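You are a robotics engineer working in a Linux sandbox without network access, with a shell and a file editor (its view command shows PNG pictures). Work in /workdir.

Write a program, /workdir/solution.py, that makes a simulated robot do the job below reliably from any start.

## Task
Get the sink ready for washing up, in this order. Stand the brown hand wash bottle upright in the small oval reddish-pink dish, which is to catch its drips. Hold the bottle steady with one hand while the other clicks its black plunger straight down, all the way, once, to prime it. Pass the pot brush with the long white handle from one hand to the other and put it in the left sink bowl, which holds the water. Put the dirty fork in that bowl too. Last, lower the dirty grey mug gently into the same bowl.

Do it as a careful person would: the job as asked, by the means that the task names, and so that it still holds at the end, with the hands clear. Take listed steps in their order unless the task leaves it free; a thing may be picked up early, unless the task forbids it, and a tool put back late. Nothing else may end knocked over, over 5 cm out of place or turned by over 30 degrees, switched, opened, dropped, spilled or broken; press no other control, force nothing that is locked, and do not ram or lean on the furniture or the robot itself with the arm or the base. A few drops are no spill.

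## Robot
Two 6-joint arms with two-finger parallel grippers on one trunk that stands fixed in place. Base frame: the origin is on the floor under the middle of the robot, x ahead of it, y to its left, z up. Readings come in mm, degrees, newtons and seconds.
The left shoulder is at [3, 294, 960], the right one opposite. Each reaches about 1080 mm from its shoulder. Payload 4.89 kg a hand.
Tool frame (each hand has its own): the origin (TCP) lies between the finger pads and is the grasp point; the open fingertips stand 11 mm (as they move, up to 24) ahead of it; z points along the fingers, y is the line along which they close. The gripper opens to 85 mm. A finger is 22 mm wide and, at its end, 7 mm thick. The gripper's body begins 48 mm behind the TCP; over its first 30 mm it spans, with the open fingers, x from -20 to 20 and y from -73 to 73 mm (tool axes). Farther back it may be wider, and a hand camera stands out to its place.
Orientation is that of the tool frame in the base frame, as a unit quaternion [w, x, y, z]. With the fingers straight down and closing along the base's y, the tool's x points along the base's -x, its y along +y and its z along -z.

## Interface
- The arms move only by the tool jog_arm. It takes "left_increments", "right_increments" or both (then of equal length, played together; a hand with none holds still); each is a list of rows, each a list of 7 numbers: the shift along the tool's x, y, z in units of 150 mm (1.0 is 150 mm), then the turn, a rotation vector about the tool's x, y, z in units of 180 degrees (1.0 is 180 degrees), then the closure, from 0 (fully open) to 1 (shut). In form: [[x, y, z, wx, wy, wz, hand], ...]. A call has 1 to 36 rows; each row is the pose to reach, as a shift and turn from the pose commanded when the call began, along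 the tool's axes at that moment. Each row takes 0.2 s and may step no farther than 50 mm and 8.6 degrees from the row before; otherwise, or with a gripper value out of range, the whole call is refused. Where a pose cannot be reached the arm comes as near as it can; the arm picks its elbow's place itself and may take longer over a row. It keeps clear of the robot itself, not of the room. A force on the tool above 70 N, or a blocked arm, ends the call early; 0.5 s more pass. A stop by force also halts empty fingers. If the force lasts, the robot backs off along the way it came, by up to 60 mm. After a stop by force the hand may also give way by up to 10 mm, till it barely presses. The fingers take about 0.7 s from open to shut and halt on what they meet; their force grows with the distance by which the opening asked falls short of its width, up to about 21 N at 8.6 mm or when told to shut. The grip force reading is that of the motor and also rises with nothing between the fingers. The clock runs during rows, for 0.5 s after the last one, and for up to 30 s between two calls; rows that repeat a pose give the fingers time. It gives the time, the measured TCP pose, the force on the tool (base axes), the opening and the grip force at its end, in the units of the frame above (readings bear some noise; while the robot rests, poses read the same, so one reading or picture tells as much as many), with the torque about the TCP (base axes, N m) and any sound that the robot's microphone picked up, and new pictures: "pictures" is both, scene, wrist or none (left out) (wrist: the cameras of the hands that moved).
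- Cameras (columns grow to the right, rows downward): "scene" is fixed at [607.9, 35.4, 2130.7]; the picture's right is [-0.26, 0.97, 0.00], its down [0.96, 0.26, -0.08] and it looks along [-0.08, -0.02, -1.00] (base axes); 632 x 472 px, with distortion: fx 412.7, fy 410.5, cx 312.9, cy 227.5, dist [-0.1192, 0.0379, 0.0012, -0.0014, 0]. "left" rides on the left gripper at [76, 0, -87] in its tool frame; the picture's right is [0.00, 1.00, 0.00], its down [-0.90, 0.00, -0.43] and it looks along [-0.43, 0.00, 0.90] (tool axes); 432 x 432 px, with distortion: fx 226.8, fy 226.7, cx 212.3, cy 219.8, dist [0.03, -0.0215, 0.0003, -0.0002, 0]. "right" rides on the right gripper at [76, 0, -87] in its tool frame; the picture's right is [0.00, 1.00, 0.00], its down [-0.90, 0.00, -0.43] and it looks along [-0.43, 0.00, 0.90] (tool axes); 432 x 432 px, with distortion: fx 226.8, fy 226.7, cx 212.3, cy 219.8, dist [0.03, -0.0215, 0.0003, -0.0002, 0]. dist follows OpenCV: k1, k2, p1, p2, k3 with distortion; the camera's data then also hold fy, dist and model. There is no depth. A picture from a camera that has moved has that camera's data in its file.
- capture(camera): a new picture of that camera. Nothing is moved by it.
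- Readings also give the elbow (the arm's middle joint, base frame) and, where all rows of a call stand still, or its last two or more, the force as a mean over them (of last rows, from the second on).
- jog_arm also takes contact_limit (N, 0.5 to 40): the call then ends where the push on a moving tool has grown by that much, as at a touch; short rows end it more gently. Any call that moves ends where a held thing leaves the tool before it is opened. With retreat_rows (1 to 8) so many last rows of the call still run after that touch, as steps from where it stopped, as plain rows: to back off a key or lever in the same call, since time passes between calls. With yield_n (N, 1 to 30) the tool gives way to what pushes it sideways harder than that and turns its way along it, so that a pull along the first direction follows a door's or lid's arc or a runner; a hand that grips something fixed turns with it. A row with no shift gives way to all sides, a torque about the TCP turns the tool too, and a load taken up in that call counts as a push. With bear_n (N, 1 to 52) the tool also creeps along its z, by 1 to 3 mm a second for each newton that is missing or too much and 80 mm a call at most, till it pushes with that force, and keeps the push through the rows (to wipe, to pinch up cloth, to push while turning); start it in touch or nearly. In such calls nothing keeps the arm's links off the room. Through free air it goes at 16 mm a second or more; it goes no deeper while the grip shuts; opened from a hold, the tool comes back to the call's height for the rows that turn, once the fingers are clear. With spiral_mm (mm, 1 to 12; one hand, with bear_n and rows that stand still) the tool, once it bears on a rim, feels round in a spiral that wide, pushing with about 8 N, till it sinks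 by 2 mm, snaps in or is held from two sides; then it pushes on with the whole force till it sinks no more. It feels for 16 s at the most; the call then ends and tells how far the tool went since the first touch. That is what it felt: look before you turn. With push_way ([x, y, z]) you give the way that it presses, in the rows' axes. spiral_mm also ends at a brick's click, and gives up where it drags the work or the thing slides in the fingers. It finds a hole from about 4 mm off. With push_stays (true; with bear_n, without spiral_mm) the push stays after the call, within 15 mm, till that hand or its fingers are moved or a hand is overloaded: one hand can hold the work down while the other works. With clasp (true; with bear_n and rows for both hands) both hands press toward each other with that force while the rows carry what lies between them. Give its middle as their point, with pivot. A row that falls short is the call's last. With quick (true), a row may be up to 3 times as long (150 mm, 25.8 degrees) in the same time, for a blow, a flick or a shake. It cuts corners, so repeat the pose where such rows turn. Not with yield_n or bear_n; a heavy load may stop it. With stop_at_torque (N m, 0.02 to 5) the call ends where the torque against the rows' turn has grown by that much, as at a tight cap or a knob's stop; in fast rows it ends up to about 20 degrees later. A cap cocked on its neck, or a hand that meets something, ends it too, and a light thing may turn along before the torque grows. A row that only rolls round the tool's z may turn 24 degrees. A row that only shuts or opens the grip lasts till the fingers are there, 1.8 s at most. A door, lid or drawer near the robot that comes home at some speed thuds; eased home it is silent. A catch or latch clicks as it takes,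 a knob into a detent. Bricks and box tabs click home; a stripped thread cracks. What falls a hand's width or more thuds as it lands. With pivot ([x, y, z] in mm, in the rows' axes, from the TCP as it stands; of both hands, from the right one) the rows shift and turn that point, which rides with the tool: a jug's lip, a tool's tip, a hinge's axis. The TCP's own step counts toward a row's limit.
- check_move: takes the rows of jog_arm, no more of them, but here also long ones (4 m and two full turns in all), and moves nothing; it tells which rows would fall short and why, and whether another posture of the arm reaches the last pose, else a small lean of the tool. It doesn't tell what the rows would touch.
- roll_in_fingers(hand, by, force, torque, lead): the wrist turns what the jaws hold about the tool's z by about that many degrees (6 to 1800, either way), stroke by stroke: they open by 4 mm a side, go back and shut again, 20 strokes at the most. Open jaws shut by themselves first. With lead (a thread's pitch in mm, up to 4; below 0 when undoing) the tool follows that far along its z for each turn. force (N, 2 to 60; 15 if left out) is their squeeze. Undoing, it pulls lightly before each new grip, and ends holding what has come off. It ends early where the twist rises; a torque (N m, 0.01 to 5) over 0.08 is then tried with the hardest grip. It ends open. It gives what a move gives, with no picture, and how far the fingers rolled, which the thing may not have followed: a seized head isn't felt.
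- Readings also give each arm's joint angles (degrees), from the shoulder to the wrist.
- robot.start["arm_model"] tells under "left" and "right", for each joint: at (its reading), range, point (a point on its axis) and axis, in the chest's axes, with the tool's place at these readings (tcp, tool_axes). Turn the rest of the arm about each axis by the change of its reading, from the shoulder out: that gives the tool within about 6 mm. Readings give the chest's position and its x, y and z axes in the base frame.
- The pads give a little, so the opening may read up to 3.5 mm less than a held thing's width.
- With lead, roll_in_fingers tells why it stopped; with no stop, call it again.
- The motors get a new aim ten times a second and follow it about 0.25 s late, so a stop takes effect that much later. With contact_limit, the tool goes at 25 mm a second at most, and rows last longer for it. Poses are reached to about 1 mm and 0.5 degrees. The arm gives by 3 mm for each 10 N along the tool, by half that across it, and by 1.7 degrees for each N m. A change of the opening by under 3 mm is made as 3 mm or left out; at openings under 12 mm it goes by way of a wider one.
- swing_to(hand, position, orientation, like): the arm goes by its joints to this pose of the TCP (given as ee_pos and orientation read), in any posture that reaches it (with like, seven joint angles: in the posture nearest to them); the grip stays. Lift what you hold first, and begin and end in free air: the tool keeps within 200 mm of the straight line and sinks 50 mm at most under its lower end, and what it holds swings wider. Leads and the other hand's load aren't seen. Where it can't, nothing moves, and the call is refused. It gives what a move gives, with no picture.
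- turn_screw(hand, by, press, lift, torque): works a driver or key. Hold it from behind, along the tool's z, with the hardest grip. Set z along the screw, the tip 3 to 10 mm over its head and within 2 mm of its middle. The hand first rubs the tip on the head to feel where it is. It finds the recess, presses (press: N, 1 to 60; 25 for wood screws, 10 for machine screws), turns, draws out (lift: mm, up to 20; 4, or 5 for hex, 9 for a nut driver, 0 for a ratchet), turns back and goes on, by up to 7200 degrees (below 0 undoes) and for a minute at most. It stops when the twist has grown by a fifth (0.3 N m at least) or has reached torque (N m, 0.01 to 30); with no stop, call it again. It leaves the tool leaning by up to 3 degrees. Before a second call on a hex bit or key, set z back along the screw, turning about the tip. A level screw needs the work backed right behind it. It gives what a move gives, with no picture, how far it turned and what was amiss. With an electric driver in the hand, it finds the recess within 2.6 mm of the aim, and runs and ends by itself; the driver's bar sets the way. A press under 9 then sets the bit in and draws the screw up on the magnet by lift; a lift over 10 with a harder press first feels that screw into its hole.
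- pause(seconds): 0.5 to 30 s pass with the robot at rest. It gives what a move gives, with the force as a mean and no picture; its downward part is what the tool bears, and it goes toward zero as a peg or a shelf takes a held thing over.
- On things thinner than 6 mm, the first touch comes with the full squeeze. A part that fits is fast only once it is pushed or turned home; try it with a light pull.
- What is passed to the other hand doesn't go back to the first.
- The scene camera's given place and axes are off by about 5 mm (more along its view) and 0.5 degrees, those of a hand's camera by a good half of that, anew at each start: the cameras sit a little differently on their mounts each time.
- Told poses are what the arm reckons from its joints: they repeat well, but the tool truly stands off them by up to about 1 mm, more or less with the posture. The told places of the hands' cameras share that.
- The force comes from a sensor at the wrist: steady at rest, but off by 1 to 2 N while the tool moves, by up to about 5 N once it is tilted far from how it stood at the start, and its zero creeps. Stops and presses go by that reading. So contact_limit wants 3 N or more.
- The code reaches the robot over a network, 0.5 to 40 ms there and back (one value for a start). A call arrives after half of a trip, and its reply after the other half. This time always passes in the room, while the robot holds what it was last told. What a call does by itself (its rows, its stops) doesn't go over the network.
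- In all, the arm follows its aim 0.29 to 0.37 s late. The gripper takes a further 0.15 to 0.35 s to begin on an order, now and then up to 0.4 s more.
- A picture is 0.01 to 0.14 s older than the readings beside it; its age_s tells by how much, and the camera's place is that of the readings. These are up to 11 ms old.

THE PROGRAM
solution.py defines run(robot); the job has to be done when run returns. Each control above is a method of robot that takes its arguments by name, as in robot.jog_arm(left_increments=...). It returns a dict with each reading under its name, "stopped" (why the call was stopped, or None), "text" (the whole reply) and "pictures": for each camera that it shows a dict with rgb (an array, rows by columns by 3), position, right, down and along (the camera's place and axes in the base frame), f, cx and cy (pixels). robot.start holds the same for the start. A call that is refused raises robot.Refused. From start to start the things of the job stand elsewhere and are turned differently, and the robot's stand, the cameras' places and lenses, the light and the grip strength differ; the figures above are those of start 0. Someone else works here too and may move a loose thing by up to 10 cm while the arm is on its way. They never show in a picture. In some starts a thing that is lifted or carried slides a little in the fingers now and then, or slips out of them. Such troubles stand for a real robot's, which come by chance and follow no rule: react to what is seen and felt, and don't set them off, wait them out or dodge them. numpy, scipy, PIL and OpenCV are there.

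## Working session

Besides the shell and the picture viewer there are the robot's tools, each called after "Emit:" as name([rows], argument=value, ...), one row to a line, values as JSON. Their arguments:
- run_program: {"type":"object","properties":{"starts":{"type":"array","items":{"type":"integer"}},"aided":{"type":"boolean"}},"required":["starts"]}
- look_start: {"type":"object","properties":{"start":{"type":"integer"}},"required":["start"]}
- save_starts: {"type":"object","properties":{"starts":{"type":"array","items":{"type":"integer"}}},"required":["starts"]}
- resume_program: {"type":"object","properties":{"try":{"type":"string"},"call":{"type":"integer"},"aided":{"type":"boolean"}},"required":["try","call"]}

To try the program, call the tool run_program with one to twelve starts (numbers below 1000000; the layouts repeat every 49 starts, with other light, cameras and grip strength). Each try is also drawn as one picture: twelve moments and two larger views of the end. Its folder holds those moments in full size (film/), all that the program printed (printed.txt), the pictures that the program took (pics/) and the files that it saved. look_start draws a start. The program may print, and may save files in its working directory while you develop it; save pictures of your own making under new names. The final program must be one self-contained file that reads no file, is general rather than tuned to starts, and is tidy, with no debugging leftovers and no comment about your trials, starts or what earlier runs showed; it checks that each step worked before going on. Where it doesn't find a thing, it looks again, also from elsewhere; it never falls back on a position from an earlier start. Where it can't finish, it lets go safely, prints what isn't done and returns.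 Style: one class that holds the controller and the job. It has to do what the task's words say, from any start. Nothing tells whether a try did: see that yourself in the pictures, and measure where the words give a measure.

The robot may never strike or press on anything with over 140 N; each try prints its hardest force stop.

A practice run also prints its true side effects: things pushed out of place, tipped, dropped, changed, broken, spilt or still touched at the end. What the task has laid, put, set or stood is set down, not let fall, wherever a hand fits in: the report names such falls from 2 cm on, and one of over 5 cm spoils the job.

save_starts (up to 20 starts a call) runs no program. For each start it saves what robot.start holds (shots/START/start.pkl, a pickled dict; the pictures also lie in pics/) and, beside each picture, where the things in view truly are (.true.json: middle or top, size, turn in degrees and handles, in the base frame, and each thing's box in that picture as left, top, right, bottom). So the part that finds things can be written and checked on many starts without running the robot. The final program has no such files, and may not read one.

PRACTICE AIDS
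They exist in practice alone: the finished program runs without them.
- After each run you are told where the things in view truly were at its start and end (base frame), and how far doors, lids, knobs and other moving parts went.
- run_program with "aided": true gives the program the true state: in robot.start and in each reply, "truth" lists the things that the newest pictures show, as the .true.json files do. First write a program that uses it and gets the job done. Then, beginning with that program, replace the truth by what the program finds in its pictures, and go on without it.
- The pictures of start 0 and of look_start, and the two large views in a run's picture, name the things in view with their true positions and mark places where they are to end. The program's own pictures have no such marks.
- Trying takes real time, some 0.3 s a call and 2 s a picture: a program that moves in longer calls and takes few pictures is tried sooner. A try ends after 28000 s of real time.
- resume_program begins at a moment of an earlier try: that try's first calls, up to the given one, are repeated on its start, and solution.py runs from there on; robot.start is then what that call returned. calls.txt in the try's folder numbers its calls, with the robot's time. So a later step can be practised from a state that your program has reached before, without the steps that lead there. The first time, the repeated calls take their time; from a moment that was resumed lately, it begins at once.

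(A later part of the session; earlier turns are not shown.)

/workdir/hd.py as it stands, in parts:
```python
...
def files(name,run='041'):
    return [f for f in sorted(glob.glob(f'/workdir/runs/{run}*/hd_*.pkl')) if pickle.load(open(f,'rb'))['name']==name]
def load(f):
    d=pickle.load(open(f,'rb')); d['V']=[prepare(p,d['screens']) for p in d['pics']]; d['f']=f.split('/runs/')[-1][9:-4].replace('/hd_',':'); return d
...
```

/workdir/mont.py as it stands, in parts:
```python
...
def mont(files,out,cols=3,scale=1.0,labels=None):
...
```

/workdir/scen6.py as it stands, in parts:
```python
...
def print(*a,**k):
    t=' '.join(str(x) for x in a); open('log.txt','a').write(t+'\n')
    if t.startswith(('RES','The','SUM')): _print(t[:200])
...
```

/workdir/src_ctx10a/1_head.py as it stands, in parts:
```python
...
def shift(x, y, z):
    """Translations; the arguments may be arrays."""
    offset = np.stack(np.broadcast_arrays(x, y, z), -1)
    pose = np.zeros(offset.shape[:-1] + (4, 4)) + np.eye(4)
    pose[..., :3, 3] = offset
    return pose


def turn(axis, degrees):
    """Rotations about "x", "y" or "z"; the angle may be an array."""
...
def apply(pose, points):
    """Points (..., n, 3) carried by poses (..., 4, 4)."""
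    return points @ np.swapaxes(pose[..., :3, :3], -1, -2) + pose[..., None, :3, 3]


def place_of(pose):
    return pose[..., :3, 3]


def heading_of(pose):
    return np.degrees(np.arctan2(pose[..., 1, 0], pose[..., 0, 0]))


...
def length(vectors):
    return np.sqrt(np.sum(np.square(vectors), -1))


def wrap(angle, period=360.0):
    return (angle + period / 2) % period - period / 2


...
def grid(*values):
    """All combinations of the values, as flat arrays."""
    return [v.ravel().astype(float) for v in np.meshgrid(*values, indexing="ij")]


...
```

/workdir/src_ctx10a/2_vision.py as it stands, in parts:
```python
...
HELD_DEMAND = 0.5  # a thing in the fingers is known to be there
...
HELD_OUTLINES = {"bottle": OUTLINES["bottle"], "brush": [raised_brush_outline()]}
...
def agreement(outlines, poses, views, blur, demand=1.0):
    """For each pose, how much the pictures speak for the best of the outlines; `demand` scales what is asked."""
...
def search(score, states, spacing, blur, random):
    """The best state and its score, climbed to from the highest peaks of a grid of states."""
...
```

```bash
cd /workdir && sed -n 14,100p runs/052_start1/log.txt | cut -c1-210
```

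```text
#16 spot dish left ok match 15.1 0.4s K[-255.5  292.1  -73.1] moved 3.1 2 err [-2.3 -0.4  0. ] 179 tilt 0
#17 t51.3 L play<play<travel<<genexpr> n17  p[ 892.5  334.9 1201.1] F[-0.9  2.1  0.2] M[-0.26, -0.07, -0.2] w85.2 g0.1  
#18 spot bottle left ok match 12.4 0.5s K[282.7 177.3 -71.6] moved 1.9 0 err [0.1 5.7 0. ] 164 tilt 0
   grip bottle left gaps 33 1 7 ahead 8 z[ 62.4  70.3 -34.2] x[22.7 25.6 94. ] q[   5.9   63.4   36.3  157.8  139.7 -154.6] 0.2s
#19 t53.8 L play<play<set_fingers<grasp n2  p[ 892.5  335.1 1201.2] F[-0.5  2.   0. ] M[-0.23, -0.04, -0.17] w44.4 g0.1  
#20 t59.9 L play<play<travel<grasp n27  p[ 958.9  313.5 1116.3] F[-0.6  1.7  0.8] M[-0.17, 0.1, -0.17] w44.4 g0.1  
#21 spot bottle left ok match 8.6 0.5s K[289.4 179.3 -71.6] moved 7.1 0 err [-2. -1.  0.] 164 tilt 0
#22 t64.1 L play<play<follow<line n15 {'contact_limit': 6} p[ 994.8  348.1 1099.8] F[-0.8  1.6  0.3] M[-0.14, 0.04, -0.2] w44.4 g0.0  
#23 spot bottle left ok match 8.9 0.4s K[287.8 178.7 -71.6] moved 1.8 0 err [-1.6  0.8  0. ] 164 tilt 0
#24 t67.5 L play<play<follow<line n11 {'contact_limit': 6} p[1014.7  370.9 1088. ] F[-1.9  2.1  0.6] M[-0.13, 0.06, -0.08] w44.4 g0.0 stopped in row 11 (left hand): the force on the tool changed by as much as w
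#25 spot bottle left ok match 8.3 0.3s K[287.5 177.  -71.6] moved 1.8 0 err [-2.8  2.   0. ] 164 tilt 0
#26 t68.9 L play<play<follow<line n2  p[1013.4  370.  1088.2] F[-1.9  1.5 -0.7] M[-0.1, 0.09, -0.07] w44.0 g0.0  
#27 t70.6 L play<play<set_fingers<pinch n2  p[1013.   369.8 1088.6] F[-0.4  1.2  1.1] M[-0.12, 0.07, -0.06] w26.4 g31.7  
#28 t72.1 L play<play<follow<line n4  p[1013.3  369.9 1101.5] F[-0.9  1.  -2.6] M[-0.11, 0.05, -0.08] w26.4 g32.0  
#29 t74.0 L play<play<follow<line n6  p[ 982.3  335.1 1119.7] F[ 0.3  1.5 -1.7] M[-0.18, 0.15, -0.08] w26.4 g31.4  
   berth bottle left K[-255.  292.  914.] yaw 0 tilt 0 cost 1.8 sep -43 armgap 56 q[-35.  28.  72.  31.  79.   4.]
   route left margin 30 FAILED 7.1s
   route left margin 20 FAILED 7.0s
   route left margin 12 FAILED 7.4s
   route left margin 12 FAILED 6.7s
SUM again   berth bottle left K[-255.  292.  914.] yaw 30 tilt 0 cost 7.0 sep -43 armgap 76 q[-47.  18.  87.  38.  62.  11.]
   route left margin 30 FAILED 5.1s
   route left margin 20 FAILED 6.2s
   route left margin 12 FAILED 6.4s
   route left margin 12 FAILED 4.7s
SUM again   berth bottle left K[-255.  292.  914.] yaw 8 tilt 0 cost 12.1 sep -43 armgap 45 q[  -3.   -5.  144.  199.  137. -157.]
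#30 t109.8 L play<play<travel<put_down n25  p[ 470.9  485.  1161.9] F[ 0.   1.5 -1. ] M[-0.26, 0.18, -0.08] w26.4 g31.5  
#31 t116.6 R play<play<travel<<genexpr> n28  p[ 562.7  349.  1101.9] F[-1.4  1.6 -1.2] M[0.01, -0.04, -0.06] w85.2 g0.1  
#33 HELD bottle change 7 mm 1 deg tilt 1 off-side 25 centre err [ 3.6  1.4 -1.3] true tilt 0
#34 spot dish right ok match 16.6 0.3s K[-258.   296.4  -66.2] moved 5.0 7 err [2.6 0.7 0. ] -174 tilt 0
#35 t120.8 L play<play<follow<line n9  p[ 466.4  485.9 1124.7] F[-0.3  1.  -2. ] M[-0.14, 0.09, -0.09] w26.4 g31.5  
#37 HELD bottle change 2 mm 0 deg tilt 0 off-side 26 centre err [ 3.2  0.8 -1.8] true tilt 1
#38 spot dish right ok match 13.6 0.4s K[-257.7  296.5  110.6] moved 0.3 177 err [2.5 0.4 0. ] 3 tilt 0
#39 t123.8 L play<play<follow<line n4  p[ 467.2  488.2 1111.2] F[-0.2  2.2 -1.6] M[-0.24, 0.14, -0.16] w26.4 g31.6  
#40 t126.4 L play<play<follow<line n12 {'contact_limit': 4.0} p[ 467.2  487.9 1089.6] F[-0.2  1.3  0.8] M[-0.16, 0.09, -0.08] w26.4 g31.5 stopped in row 10 (left hand): the force on the tool changed by as much 
   lowered True [-0.   0.4 -0.9]
#42 HELD bottle change 21 mm 10 deg tilt 5 off-side 26 centre err [-3.2 10.5  0.3] true tilt 1
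#43 spot dish right ok match 12.6 0.3s K[-257.5  297.   111.8] moved 0.6 1 err [3. 0. 0.] 4 tilt 0
SUM   sits False [-11.2  16.6   5.7] tilt 5.3
#44 t130.8 L play<play<follow<line n11  p[ 467.7  486.7 1164.9] F[-0.1  1.6 -2.2] M[-0.15, 0.08, -0.11] w26.4 g32.2  
#45 t137.4 R play<play<travel<<genexpr> n28  p[ 329.5 -479.8 1279.4] F[ 0.7  1.  -0.2] M[-0.15, 0.09, 0.01] w85.2 g0.1  
SUM again   berth bottle left K[-258.  297.  914.] yaw -22 tilt 0 cost 15.0 sep -43 armgap 58 q[-26.  31.  66.  30.  96.   3.]
   route left margin 30 FAILED 6.6s
   route left margin 20 FAILED 6.3s
   route left margin 12 FAILED 6.0s
   route left margin 12 FAILED 6.2s
SUM again   berth bottle left K[-258.  297.  914.] yaw 60 tilt 0 cost 21.4 sep -43 armgap 83 q[-57.   5. 102.  48.  49.  27.]
   route left margin 30 FAILED 6.1s
   route left margin 20 FAILED 6.2s
   route left margin 12 FAILED 6.0s
   route left margin 12 FAILED 6.2s
SUM again   berth bottle left K[-258.  297.  914.] yaw -53 tilt 0 cost 26.8 sep -43 armgap 48 q[-15.  29.  69.  33. 113.  -5.]
   route left margin 30 FAILED 5.4s
   route left margin 20 FAILED 5.8s
   route left margin 12 FAILED 5.5s
   route left margin 12 FAILED 5.6s
SUM again   berth bottle left K[-258.  297.  914.] yaw 52 tilt 0 cost 31.1 sep -43 armgap 78 q[  3.  -0. 116.  98. 156. -65.]
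   route left margin 30 FAILED 5.2s
   route left margin 20 FAILED 5.0s
   route left margin 12 FAILED 5.7s
   route left margin 12 FAILED 4.9s
SUM again   berth bottle left K[-258.  297.  914.] yaw -60 tilt 0 cost 36.3 sep -43 armgap 52 q[-72. -41. 145. 104.  23.  95.]
   route left margin 30 FAILED 5.1s
   route left margin 20 FAILED 4.7s
   route left margin 12 FAILED 4.8s
   route left margin 12 FAILED 4.9s
SUM again   berth bottle left K[-258.  297.  914.] yaw -90 tilt 0 cost 41.2 sep -43 armgap 85 q[-67. -15. 122.  63.  33.  46.]
Stopped: there is no place within reach for the bottle.
Not done: stand the bottle in the dish; prime the pump; pass the brush into the left bowl; put the fork into the left bowl; lower the mug into the left bowl; see that the bottle still stands in the dish
   berth bottle left K[-260. -180.  910.] yaw -22 tilt 0 cost 2.6 sep 104 armgap 80 q[15. 38. 56. 32. 58. 21.]
   route left margin 30 FAILED 5.9s
   route left margin 20 FAILED 5.3s
   route left margin 12 FAILED 4.7s
   route left margin 12 FAILED 4.5s
SUM again   berth bottle left K[-260. -240.  910.] yaw 8 tilt 0 cost 3.5 sep 44 armgap 82 q[13. 23. 82. 58. 34. 44.]
   route left margin 30 FAILED 4.2s
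   route left margin 20 FAILED 3.7s
   route left margin 12 FAILED 3.5s
   route left margin 12 FAILED 3.6s
SUM again   berth bottle left K[-260. -120.  910.] yaw 38 tilt 0 cost 5.1 sep 164 armgap 82 q[ -4.  -0. 114.  84.  27.  63.]
   route left margin 30 FAILED 3.1s
   route left margin 20 FAILED 3.6s
   route left margin 12 FAILED 5.5s
   route left margin 12 FAILED 5.7s
SUM again   berth bottle left K[-260.    0.  910.] yaw -52 tilt 0 cost 5.9 sep 214 armgap 74 q[10. 37. 57. 27. 89.  6.]
   route left margin 30 FAILED 5.6s
   route left margin 20 FAILED 5.6s
```

```bash
cd /workdir && cat hf.py | head -50; grep -n "def locate_held" -B2 -A22 src/2_vision.py; grep -n "PLAY\|HELD_OUTLINES" src/*.py; cat > hv.py <<'EOF'
# view held-thing pictures with believed (yellow) and found (green) outlines: hv.py pkl...
import sys,pickle,cv2
exec(open('src/1_head.py').read()+open('src/2_vision.py').read())
from mont import mont
ims=[];L=[]
for f in sys.argv[1:]:
    d=pickle.load(open(f,'rb'))
    for pic in d['pics']:
        im=cv2.resize(np.ascontiguousarray(pic['rgb'][:,:,::-1]),None,fx=1.7,fy=1.7,interpolation=cv2.INTER_CUBIC)
        im=(255*(im/255.)**0.75).astype('uint8')
        R=np.array([pic['right'],pic['down'],pic['along']],float)
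        for key,col in (('believed',(0,255,255)),('found',(0,255,0))):
            P=d['tool']@d[key]; pts=apply(P,np.array([[0,0,z] for z in (0,66,131,155,187,218)]+[[0,-34,210]],float))
            c=(pts-pic['position'])@R.T; uv=cv2.projectPoints(c,np.zeros(3),np.zeros(3),np.array([[pic['f'],0,pic['cx']],[0,pic.get('fy',pic['f']),pic['cy']],[0,0,1]]),np.array(pic['dist'],float))[0][:,0]
            for u,v in uv*1.7: cv2.circle(im,(int(u),int(v)),3,col,-1)
        ims.append(im);L.append(f[5:])
mont(ims,'v/m.png',2,1,L)
EOF
python3 hv.py runs/052_start159/hd_048.pkl runs/052_start1/hd_042.pkl
```

```text
import os; os.environ['OMP_NUM_THREADS']=os.environ['OPENBLAS_NUM_THREADS']='1'
import sys,time
from hd import *
from multiprocessing import Pool
cv2.setNumThreads(1)
name=sys.argv[1]; opt=dict(demand=0.5,blur=3.0,views=(0,1),prior=(20,3,15,20,8,30),run='041')
for a in sys.argv[2:]: k,v=a.split('='); opt[k]=eval(v)
def fit(name, views, tool, in_tool, random):
    def moved(s):
        return turn("y", s[:,3]) @ turn("z", s[:,4]) @ turn("x", s[:,5]) @ shift(*s.T[:3]) @ in_tool
    def score(s, blur):
        return agreement(OUTLINES[name], tool @ moved(s), views, blur, opt['demand']) - length(s / opt['prior'])
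    sw=np.arange(-48,49,4) if name=='brush' else np.arange(-24,25,3)
    st=np.transpose(grid(np.arange(-40,41,5),0,np.arange(-15,16,5),sw,np.arange(-9,10,3) if name=='bottle' else (-4,0,4),0))
    s,v=search(score,st,(5,2,5,4,3,8),opt['blur'],random)
    return moved(s[None])[0],v,s
def one(f):
    d=load(f); t0=time.process_time()
    I,v,s=fit(name,[d['V'][i] for i in opt['views']],d['tool'],d['believed'],np.random.default_rng(0))
    pts=np.array([[-78,0,0],[84,0,0.]]) if name=='brush' else np.array([[0,0,0.],[0,0,93]])
    T=d['tool']@d['true']; E=(apply(d['tool']@I,pts)-apply(T,pts))@T[:3,:3]; E0=(apply(d['tool']@d['believed'],pts)-apply(T,pts))@T[:3,:3]
    return dict(f=d['f'],file=f,I=I,v=v,s=s,E=E,E0=E0,ang=apart(I,d['true'])[1],t=time.process_time()-t0,tilt=np.degrees(np.arccos(np.clip((d['tool']@I)[2,2],-1,1))),ttilt=d['t']['tilt'],
                ce=(apply(d['tool']@I,pts[1:])[0]-d['t']['centre']))
if __name__=='__main__':
    R=Pool(8).map(one,files(name,opt['run'])); pickle.dump(R,open(f'v/hf_{name}.pkl','wb'))
    E=np.array([r['E'] for r in R]); med=np.median(E,0); print('median',med.ravel(),'mad',1.48*np.median(abs(E-med),0).ravel(),'time',np.mean([r['t'] for r in R]).round(1),'match min/med',np.min([r['v'] for r in R]).round(1),np.median([r['v'] for r in R]).round(1))
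    if name=='brush':
        bad=[r for r in R if abs(r['E'][0]-med[0]).max()>8]
        for r in bad: print(r['f'],'v',round(r['v'],1),'E',r['E'].ravel(),'s',r['s'])
        print(len(bad),'of',len(R))
    else:
        for r in R: print(r['f'],'v',round(r['v'],1),'foot',r['E'][0],'was',r['E0'][0],'centre-truth',r['ce'],'tilt',round(r['tilt']),r['ttilt'])
329-
330-
331:def locate_held(name, views, tool, in_tool, random):
332-    """The pose in the tool frame of a thing that may have slid and swung between the pads, and how well it matches."""
333-    def moved(states):
334-        x, y, z, swing, lean, spin = states.T
335-        return turn("y", swing) @ turn("z", lean) @ turn("x", spin) @ shift(x, y, z) @ in_tool
336-
337-    def score(states, blur):
338-        match = agreement(HELD_OUTLINES[name], tool @ moved(states), views, blur, HELD_DEMAND)
339-        return match - length(states / PLAY[name])
340-
341-    states = grid(np.arange(-40, 41, 5), 0, np.arange(-15, 16, 5), np.arange(-48, 49, 4), np.arange(-9, 10, 3), 0)
342-    state, value = search(score, np.transpose(states), (5, 2, 5, 4, 3, 8), 3.0, random)
343-    return moved(state[None])[0], value
344-
345-
346-def locate_sink(views, random, last=None):
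347-    """The sink frame and how well it matches, near its last pose or anywhere ahead of the robot."""
348-    def placed(states):
349-        return shift(states[:, 0], states[:, 1], 0) @ turn("z", states[:, 2])
350-
351-    def score(states, blur):
352-        return agreement(OUTLINES["sink"], placed(states), views, blur)
353-
src/2_vision.py:15:PLAY = {"bottle": (20, 3, 15, 20, 8, 30), "brush": (15, 1, 2.5, 15, 0.6, 1)}
src/2_vision.py:160:HELD_OUTLINES = {"bottle": OUTLINES["bottle"], "brush": [raised_brush_outline()]}
src/2_vision.py:338:        match = agreement(HELD_OUTLINES[name], tool @ moved(states), views, blur, HELD_DEMAND)
src/2_vision.py:339:        return match - length(states / PLAY[name])
```

View /workdir/v/m.png

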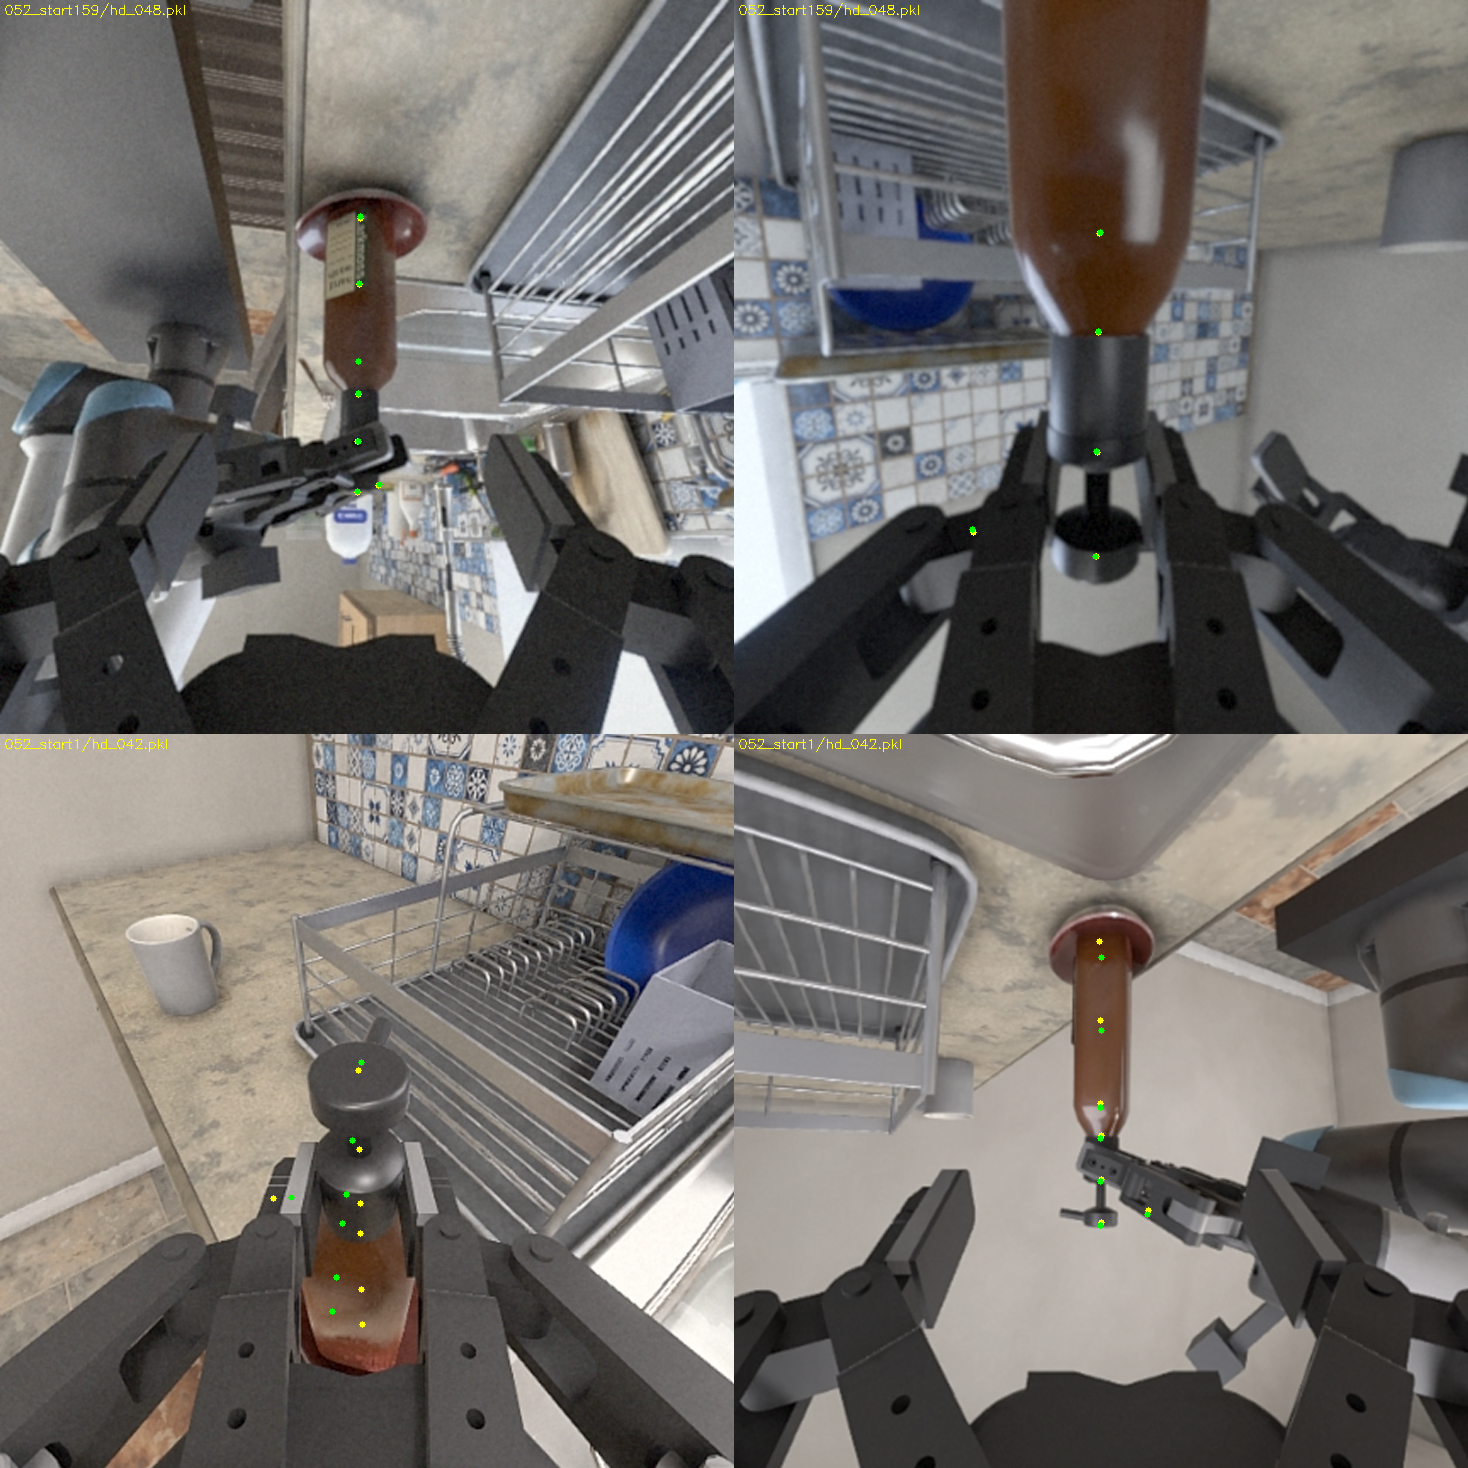

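```bash
cd /workdir && cat hd.py; cat > hl.py <<'EOF'
import sys,pickle,glob
exec(open('src/1_head.py').read())
np.set_printoptions(precision=1,suppress=True,linewidth=200)
for f in sorted(sum((glob.glob(f'runs/{r}_start*/hd_*.pkl') for r in sys.argv[1:]),[])):
    d=pickle.load(open(f,'rb'))
    if d['name']!='bottle' or 'found' not in d: continue
    I=d['found']; T=d['tool']; P=T@I; t=d['t']; p=d.get('pump')
    ax=-np.array(p['axis']) if p else np.zeros(3)
    lean=np.degrees(np.arcsin(I[1,2])); tl=np.degrees(np.arcsin(ax@T[:3,1]))
    zc=place_of(np.linalg.inv(I))
    print(f[5:], f'lean {lean:.1f} true {tl:.1f} tcp-in-bottle {zc} w {d["width"]} tilt {np.degrees(np.arccos(P[2,2])):.1f} true {t["tilt"]} err {apply(P,np.array([[0,0,93.]]))[0]-t["centre"]} yawerr {wrap(heading_of(P)-t["yaw"]):.0f} camup {T[2,0]>0}')
EOF
python3 hl.py 052 | cut -c1-200; ls -d runs/04[0-5]*/ | tr '\n' ' '
```

```text
import pickle,glob,numpy as np,cv2
src=''.join(open(f'/workdir/src/{f}').read() for f in ('1_head.py','2_vision.py','3_job.py'))
exec(src)
np.set_printoptions(precision=1,suppress=True,linewidth=200)
def files(name,run='041'):
    return [f for f in sorted(glob.glob(f'/workdir/runs/{run}*/hd_*.pkl')) if pickle.load(open(f,'rb'))['name']==name]
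def load(f):
    d=pickle.load(open(f,'rb')); d['V']=[prepare(p,d['screens']) for p in d['pics']]; d['f']=f.split('/runs/')[-1][9:-4].replace('/hd_',':'); return d
def undist(p):
    K=np.array([[p['f'],0,p['cx']],[0,p['fy'],p['cy']],[0,0,1]]); return cv2.undistort(np.ascontiguousarray(p['rgb']),K,np.array(p['dist']))
def overlay(d,i,poses,outline=None):
    im=undist(d['pics'][i]).copy(); v=d['V'][i]; o=OUTLINES[d['name']][len(OUTLINES[d['name']])//2] if outline is None else outline
    for P,col in poses:
        px,dep,n,sh=trace(o,(d['tool']@P)[None],v); c=cues_at(o,(d['tool']@P)[None],v,1.0)[0]
        for k in np.flatnonzero(c[:,4]!=0): cv2.circle(im,(int(round(px[0,0,k])),int(round(px[1,0,k]))),1,col,-1)
    cv2.putText(im,d['f'],(3,12),0,0.45,(255,255,0),1)
    return im
def sheet(ims,cols,path='/workdir/v/sheet.png',scale=1):
    ims=ims+[np.zeros_like(ims[0])]*(-len(ims)%cols); M=np.vstack([np.hstack(ims[i:i+cols]) for i in range(0,len(ims),cols)])
    cv2.imwrite(path,cv2.resize(M,None,fx=scale,fy=scale,interpolation=cv2.INTER_AREA)[...,::-1])
052_start0/hd_033.pkl lean 0.7 true -0.3 tcp-in-bottle [  2.1  -1.4 170.9] w 26.0 tilt 1.1 true 0 err [ 0.1 -2.4 -1.2] yawerr -0 camup False
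052_start0/hd_037.pkl lean 0.8 true -0.2 tcp-in-bottle [  2.6  -1.5 170.8] w 26.0 tilt 0.3 true 1 err [-0.1 -2.2 -0.9] yawerr -1 camup False
052_start0/hd_042.pkl lean -0.2 true 0.1 tcp-in-bottle [  2.5  -0.8 170.7] w 26.0 tilt 0.8 true 1 err [ 0.3 -2.1 -0.9] yawerr 1 camup False
052_start1/hd_033.pkl lean -0.1 true 0.3 tcp-in-bottle [  6.7 -14.1 175.9] w 26.4 tilt 1.4 true 0 err [ 3.6  1.4 -1.3] yawerr 163 camup True
052_start1/hd_037.pkl lean -0.3 true 0.0 tcp-in-bottle [  5.9 -13.2 176.5] w 26.4 tilt 0.2 true 1 err [ 3.2  0.8 -1.8] yawerr 162 camup True
052_start1/hd_042.pkl lean 5.0 true -0.2 tcp-in-bottle [  7.8 -14.6 175.3] w 26.4 tilt 5.3 true 1 err [-3.2 10.5  0.3] yawerr 171 camup True
052_start10/hd_031.pkl lean 1.4 true -0.0 tcp-in-bottle [ -6.5  -5.1 174.6] w 26.4 tilt 1.6 true 0 err [-2.9 -2.1 -1.4] yawerr 6 camup True
052_start10/hd_035.pkl lean 1.0 true -0.2 tcp-in-bottle [ -6.3  -4.6 174.4] w 26.4 tilt 0.6 true 1 err [-1.3 -1.5 -0.9] yawerr 3 camup True
052_start10/hd_040.pkl lean -0.0 true -0.0 tcp-in-bottle [ -5.9  -4.3 174.4] w 26.4 tilt 1.2 true 1 err [ 0.  -0.4 -1.3] yawerr -1 camup True
052_start143/hd_034.pkl lean -1.3 true -0.2 tcp-in-bottle [ -4.4  -1.1 173.4] w 25.9 tilt 2.1 true 1 err [ 1.4 -3.3 -2.1] yawerr -76 camup False
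052_start143/hd_038.pkl lean 0.1 true 0.3 tcp-in-bottle [ -5.2  -0.5 173.9] w 25.9 tilt 1.8 true 2 err [ 1.8 -1.  -2.7] yawerr -60 camup False
052_start143/hd_043.pkl lean 0.5 true 0.2 tcp-in-bottle [ -4.8  -0.  174.4] w 25.9 tilt 0.9 true 0 err [ 2.5 -0.4 -3.5] yawerr -51 camup False
052_start146/hd_034.pkl lean -0.1 true -0.5 tcp-in-bottle [ -3.    2.6 171.3] w 26.0 tilt 0.4 true 0 err [ 1.  -1.5 -1.2] yawerr -3 camup False
052_start146/hd_038.pkl lean 0.0 true -0.6 tcp-in-bottle [ -3.    2.3 171.2] w 26.0 tilt 0.0 true 0 err [ 0.5 -1.5 -0.7] yawerr -4 camup False
052_start146/hd_043.pkl lean -0.4 true -0.6 tcp-in-bottle [ -3.4   2.2 171. ] w 26.0 tilt 0.4 true 0 err [ 0.4 -2.  -1.4] yawerr -7 camup False
052_start151/hd_033.pkl lean 0.1 true -0.4 tcp-in-bottle [ -2.4   2.3 171.1] w 26.4 tilt 0.7 true 0 err [ 0.3 -0.6 -1.1] yawerr 4 camup False
052_start151/hd_037.pkl lean 0.6 true -0.2 tcp-in-bottle [ -1.8   2.3 172.2] w 26.4 tilt 0.4 true 1 err [ 1.  -0.6 -1.9] yawerr 4 camup False
052_start151/hd_042.pkl lean -0.1 true -0.3 tcp-in-bottle [ -0.9   1.1 171. ] w 26.4 tilt 0.8 true 1 err [ 1.   1.  -1.2] yawerr 4 camup False
052_start155/hd_034.pkl lean 0.1 true -0.1 tcp-in-bottle [ -2.1  -6.7 175. ] w 26.4 tilt 0.3 true 0 err [-1.2 -0.2 -2.5] yawerr -170 camup False
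052_start155/hd_038.pkl lean 0.1 true -0.2 tcp-in-bottle [ -1.3  -6.4 175. ] w 26.4 tilt 0.4 true 0 err [-1.6 -0.9 -2. ] yawerr -176 camup False
052_start155/hd_043.pkl lean 0.2 true 0.1 tcp-in-bottle [ -1.3  -6.6 175. ] w 26.4 tilt 0.2 true 0 err [-1.4 -1.4 -2.6] yawerr -177 camup False
052_start158/hd_033.pkl lean 0.7 true 0.1 tcp-in-bottle [  1.8   2.5 172.5] w 26.4 tilt 0.7 true 0 err [ 1.8  0.3 -2.2] yawerr 96 camup False
052_start158/hd_037.pkl lean 1.2 true -0.1 tcp-in-bottle [  0.6   1.2 172.6] w 26.4 tilt 0.8 true 1 err [ 2.6  1.  -1.9] yawerr 101 camup False
052_start158/hd_042.pkl lean 1.6 true -0.1 tcp-in-bottle [  1.6   2.2 172.3] w 26.4 tilt 1.0 true 1 err [ 3.   0.3 -2. ] yawerr 106 camup False
052_start159/hd_039.pkl lean -0.2 true -1.1 tcp-in-bottle [  4.   -0.2 195.8] w 25.2 tilt 5.6 true 5 err [-1.1 -1.8 -1.3] yawerr -179 camup False
052_start159/hd_043.pkl lean -0.3 true -0.8 tcp-in-bottle [  4.   -0.1 195.3] w 25.2 tilt 0.3 true 1 err [-0.8 -1.1 -1.3] yawerr 175 camup False
052_start159/hd_048.pkl lean -0.7 true -0.8 tcp-in-bottle [  4.    0.1 195.6] w 25.2 tilt 0.6 true 1 err [-0.4 -1.1 -1.3] yawerr 176 camup False
052_start16/hd_034.pkl lean 0.4 true 0.5 tcp-in-bottle [ -1.7  -5.1 173.2] w 26.4 tilt 1.0 true 0 err [ 0.6 -2.6  0.2] yawerr -1 camup False
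052_start16/hd_038.pkl lean 0.3 true 0.4 tcp-in-bottle [ -1.5  -4.6 174.2] w 26.4 tilt 0.1 true 1 err [ 0.3 -3.  -1.4] yawerr -1 camup False
052_start16/hd_043.pkl lean 0.0 true 0.3 tcp-in-bottle [ -1.5  -5.6 175.1] w 26.4 tilt 0.3 true 1 err [ 0.1 -2.3 -2.6] yawerr -1 camup False
052_start162/hd_033.pkl lean -0.8 true -2.3 tcp-in-bottle [  1.7   1.  188.1] w 26.4 tilt 5.3 true 6 err [ 2.7  1.  -1.6] yawerr -86 camup False
052_start162/hd_037.pkl lean -0.9 true -2.4 tcp-in-bottle [  1.8   0.8 188.1] w 26.4 tilt 0.5 true 1 err [ 2.2  1.  -1.4] yawerr -82 camup False
052_start162/hd_042.pkl lean -2.0 true -2.1 tcp-in-bottle [  2.7   0.4 188.5] w 26.4 tilt 1.2 true 1 err [ 0.7  0.2 -2.4] yawerr -75 camup False
052_start46/hd_033.pkl lean 0.3 true -0.4 tcp-in-bottle [  0.8  -0.9 170.5] w 26.4 tilt 0.8 true 0 err [ 1.  -0.1 -0.5] yawerr -180 camup False
052_start46/hd_037.pkl lean 0.5 true 0.2 tcp-in-bottle [  0.2  -1.3 171. ] w 26.4 tilt 0.5 true 0 err [ 1.  -0.3 -1.5] yawerr -178 camup False
052_start46/hd_042.pkl lean 0.2 true -0.1 tcp-in-bottle [  0.1  -0.8 171.3] w 26.4 tilt 0.4 true 1 err [ 0.9  1.1 -2. ] yawerr -176 camup False
runs/040_start130/ runs/041_start1/ runs/041_start130/ runs/041_start136/ runs/041_start2/ runs/041_start3/ runs/041_start4/ runs/041_start5/ runs/041_start6/ runs/042_start1/ runs/042_start10/ runs/042_start130/ runs/042_start136/ runs/042_start2/ runs/042_start5/ runs/042_start7/ runs/042_start8/ runs/043_start0/ runs/044_start0/ runs/045_start1/ runs/045_start10/ runs/045_start136/ runs/045_start16/ runs/045_start46/ runs/045_start5/ runs/045_start7/ runs/045_start8/ 
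```

```bash
cd /workdir && cat > hb.py <<'EOF'
import os; os.environ['OMP_NUM_THREADS']=os.environ['OPENBLAS_NUM_THREADS']='1'
import sys,time
from hd import *
from multiprocessing import Pool
cv2.setNumThreads(1)
VAR={'old':((20,3,15,20,8,30),np.arange(-9,10,3)),'l3':((20,2,15,20,3,30),(-3,0,3)),'l2':((20,1.5,15,20,2,30),(-2,0,2)),'l1.5':((20,1.5,15,20,1.5,30),(-2,0,2))}
def fit(views,tool,in_tool,random,play,leans):
    def moved(states):
        x, y, z, swing, lean, spin = states.T
        return turn("y", swing) @ turn("z", lean) @ turn("x", spin) @ shift(x, y, z) @ in_tool
    def score(states, blur):
        return agreement(HELD_OUTLINES['bottle'], tool @ moved(states), views, blur, HELD_DEMAND) - length(states / play)
    states = grid(np.arange(-40, 41, 5), 0, np.arange(-15, 16, 5), np.arange(-48, 49, 4), leans, 0)
    s, v = search(score, np.transpose(states), (5, 2, 5, 4, leans[1]-leans[0], 8), 3.0, random)
    return moved(s[None])[0], v
def one(f):
    d=load(f); t=d['t']; p=d.get('pump'); ax=-np.array(p['axis']); ax/=length(ax); foot=np.array(t['centre'])-93.5*ax
    out={}
    for k,(play,leans) in VAR.items():
        r=[]
        for seed in range(3):
            rng=np.random.default_rng(seed); B=d['believed']
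            if seed: # as if it had slid and swung since
                up=B[:3,2]; B=turn('y',rng.uniform(-12,12))@shift(*(up*rng.uniform(0,28)))@B
            I,v=fit(d['V'],d['tool'],B,rng,play,leans); P=d['tool']@I
            r.append((length((place_of(P)-foot)[:2]),(place_of(P)-foot)[2],np.degrees(np.arccos(min(P[:3,2]@ax,1))),v))
        out[k]=r
    return d['f'],out
if __name__=='__main__':
    F=[f for r in sys.argv[1:] for f in files('bottle',r)]
    R=Pool(2).map(one,F)
    for k in VAR:
        A=np.array([o[k] for _,o in R]); print(k,'foot err med/p95/max',np.percentile(A[...,0],[50,95,100]),'z',np.percentile(A[...,1],[0,50,100]),'ang',np.percentile(A[...,2],[50,95,100]),'min match',A[...,3].min().round(1),'bad',[R[i][0] for i in np.flatnonzero((A[...,0]>9).any(1))])
EOF
time timeout 570 python3 hb.py 052
```

```text
old foot err med/p95/max [ 2.6  6.5 21.8] z [-2.9 -0.9  1.5] ang [0.7 2.  6.1] min match 17.3 bad ['1:042']
l3 foot err med/p95/max [ 2.9  6.6 20.9] z [-2.5 -0.9  1.3] ang [0.7 2.1 6.1] min match 17.6 bad ['1:042']
l2 foot err med/p95/max [ 2.8  6.4 20.2] z [-2.9 -0.9  1.3] ang [0.7 2.  5.9] min match 17.5 bad ['1:042']
l1.5 foot err med/p95/max [ 2.9  6.4 20.6] z [-3.2 -0.9  1.3] ang [0.8 2.  6. ] min match 17.7 bad ['1:042']
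real	1m37.338s
user	2m43.552s
sys	0m0.570s
```

```bash
cd /workdir && ls && wc -l src/*.py
```

```text
base0.py
build.sh
bv.py
dev.py
dv.py
e1.py
e10.py
e11.py
e12.py
e13.py
e2.py
e3.py
e4.py
e5.py
e6.py
e7.py
e8.py
e9.py
ed.py
endv.py
fix.py
g16.py
g17.py
geo.py
h1.py
h2.py
h3.py
h4.py
hb.py
hd.py
hf.py
hg.py
hk.py
hl.py
hv.py
kin.py
lm.py
mock.py
mont.py
pics
probe.py
probe2.py
probe3.py
probe4.py
probe5.py
res93.py
runs
scen.py
scen2.py
scen3.py
scen4.py
scen5.py
scen6.py
scen7.py
seq.py
shapes.py
sheet.py
shots
solution.py
solution_023.py
solution_v10.py
solution_v7.py
solution_v8.py
solution_v9.py
src
src_ctx10a
src_ctx4
src_ctx6a
src_ctx7a
src_ctx8a
src_ctx9a
start0
t1.py
t10.py
t11.py
t12.py
t13.py
t2.py
t3.py
t4.py
t5.py
t6.py
t7.py
t8.py
t9.py
tab.py
tab2.py
tk.py
v
vb.py
vc.py
ve.py
ve2.py
vf.py
vg.py
vh.py
vk.py
vk2.py
vl.py
vm.py
vs.py
vsl.py
vt.py
vw.py
  349 src/1_head.py
  382 src/2_vision.py
  773 src/3_job.py
 1504 total
```

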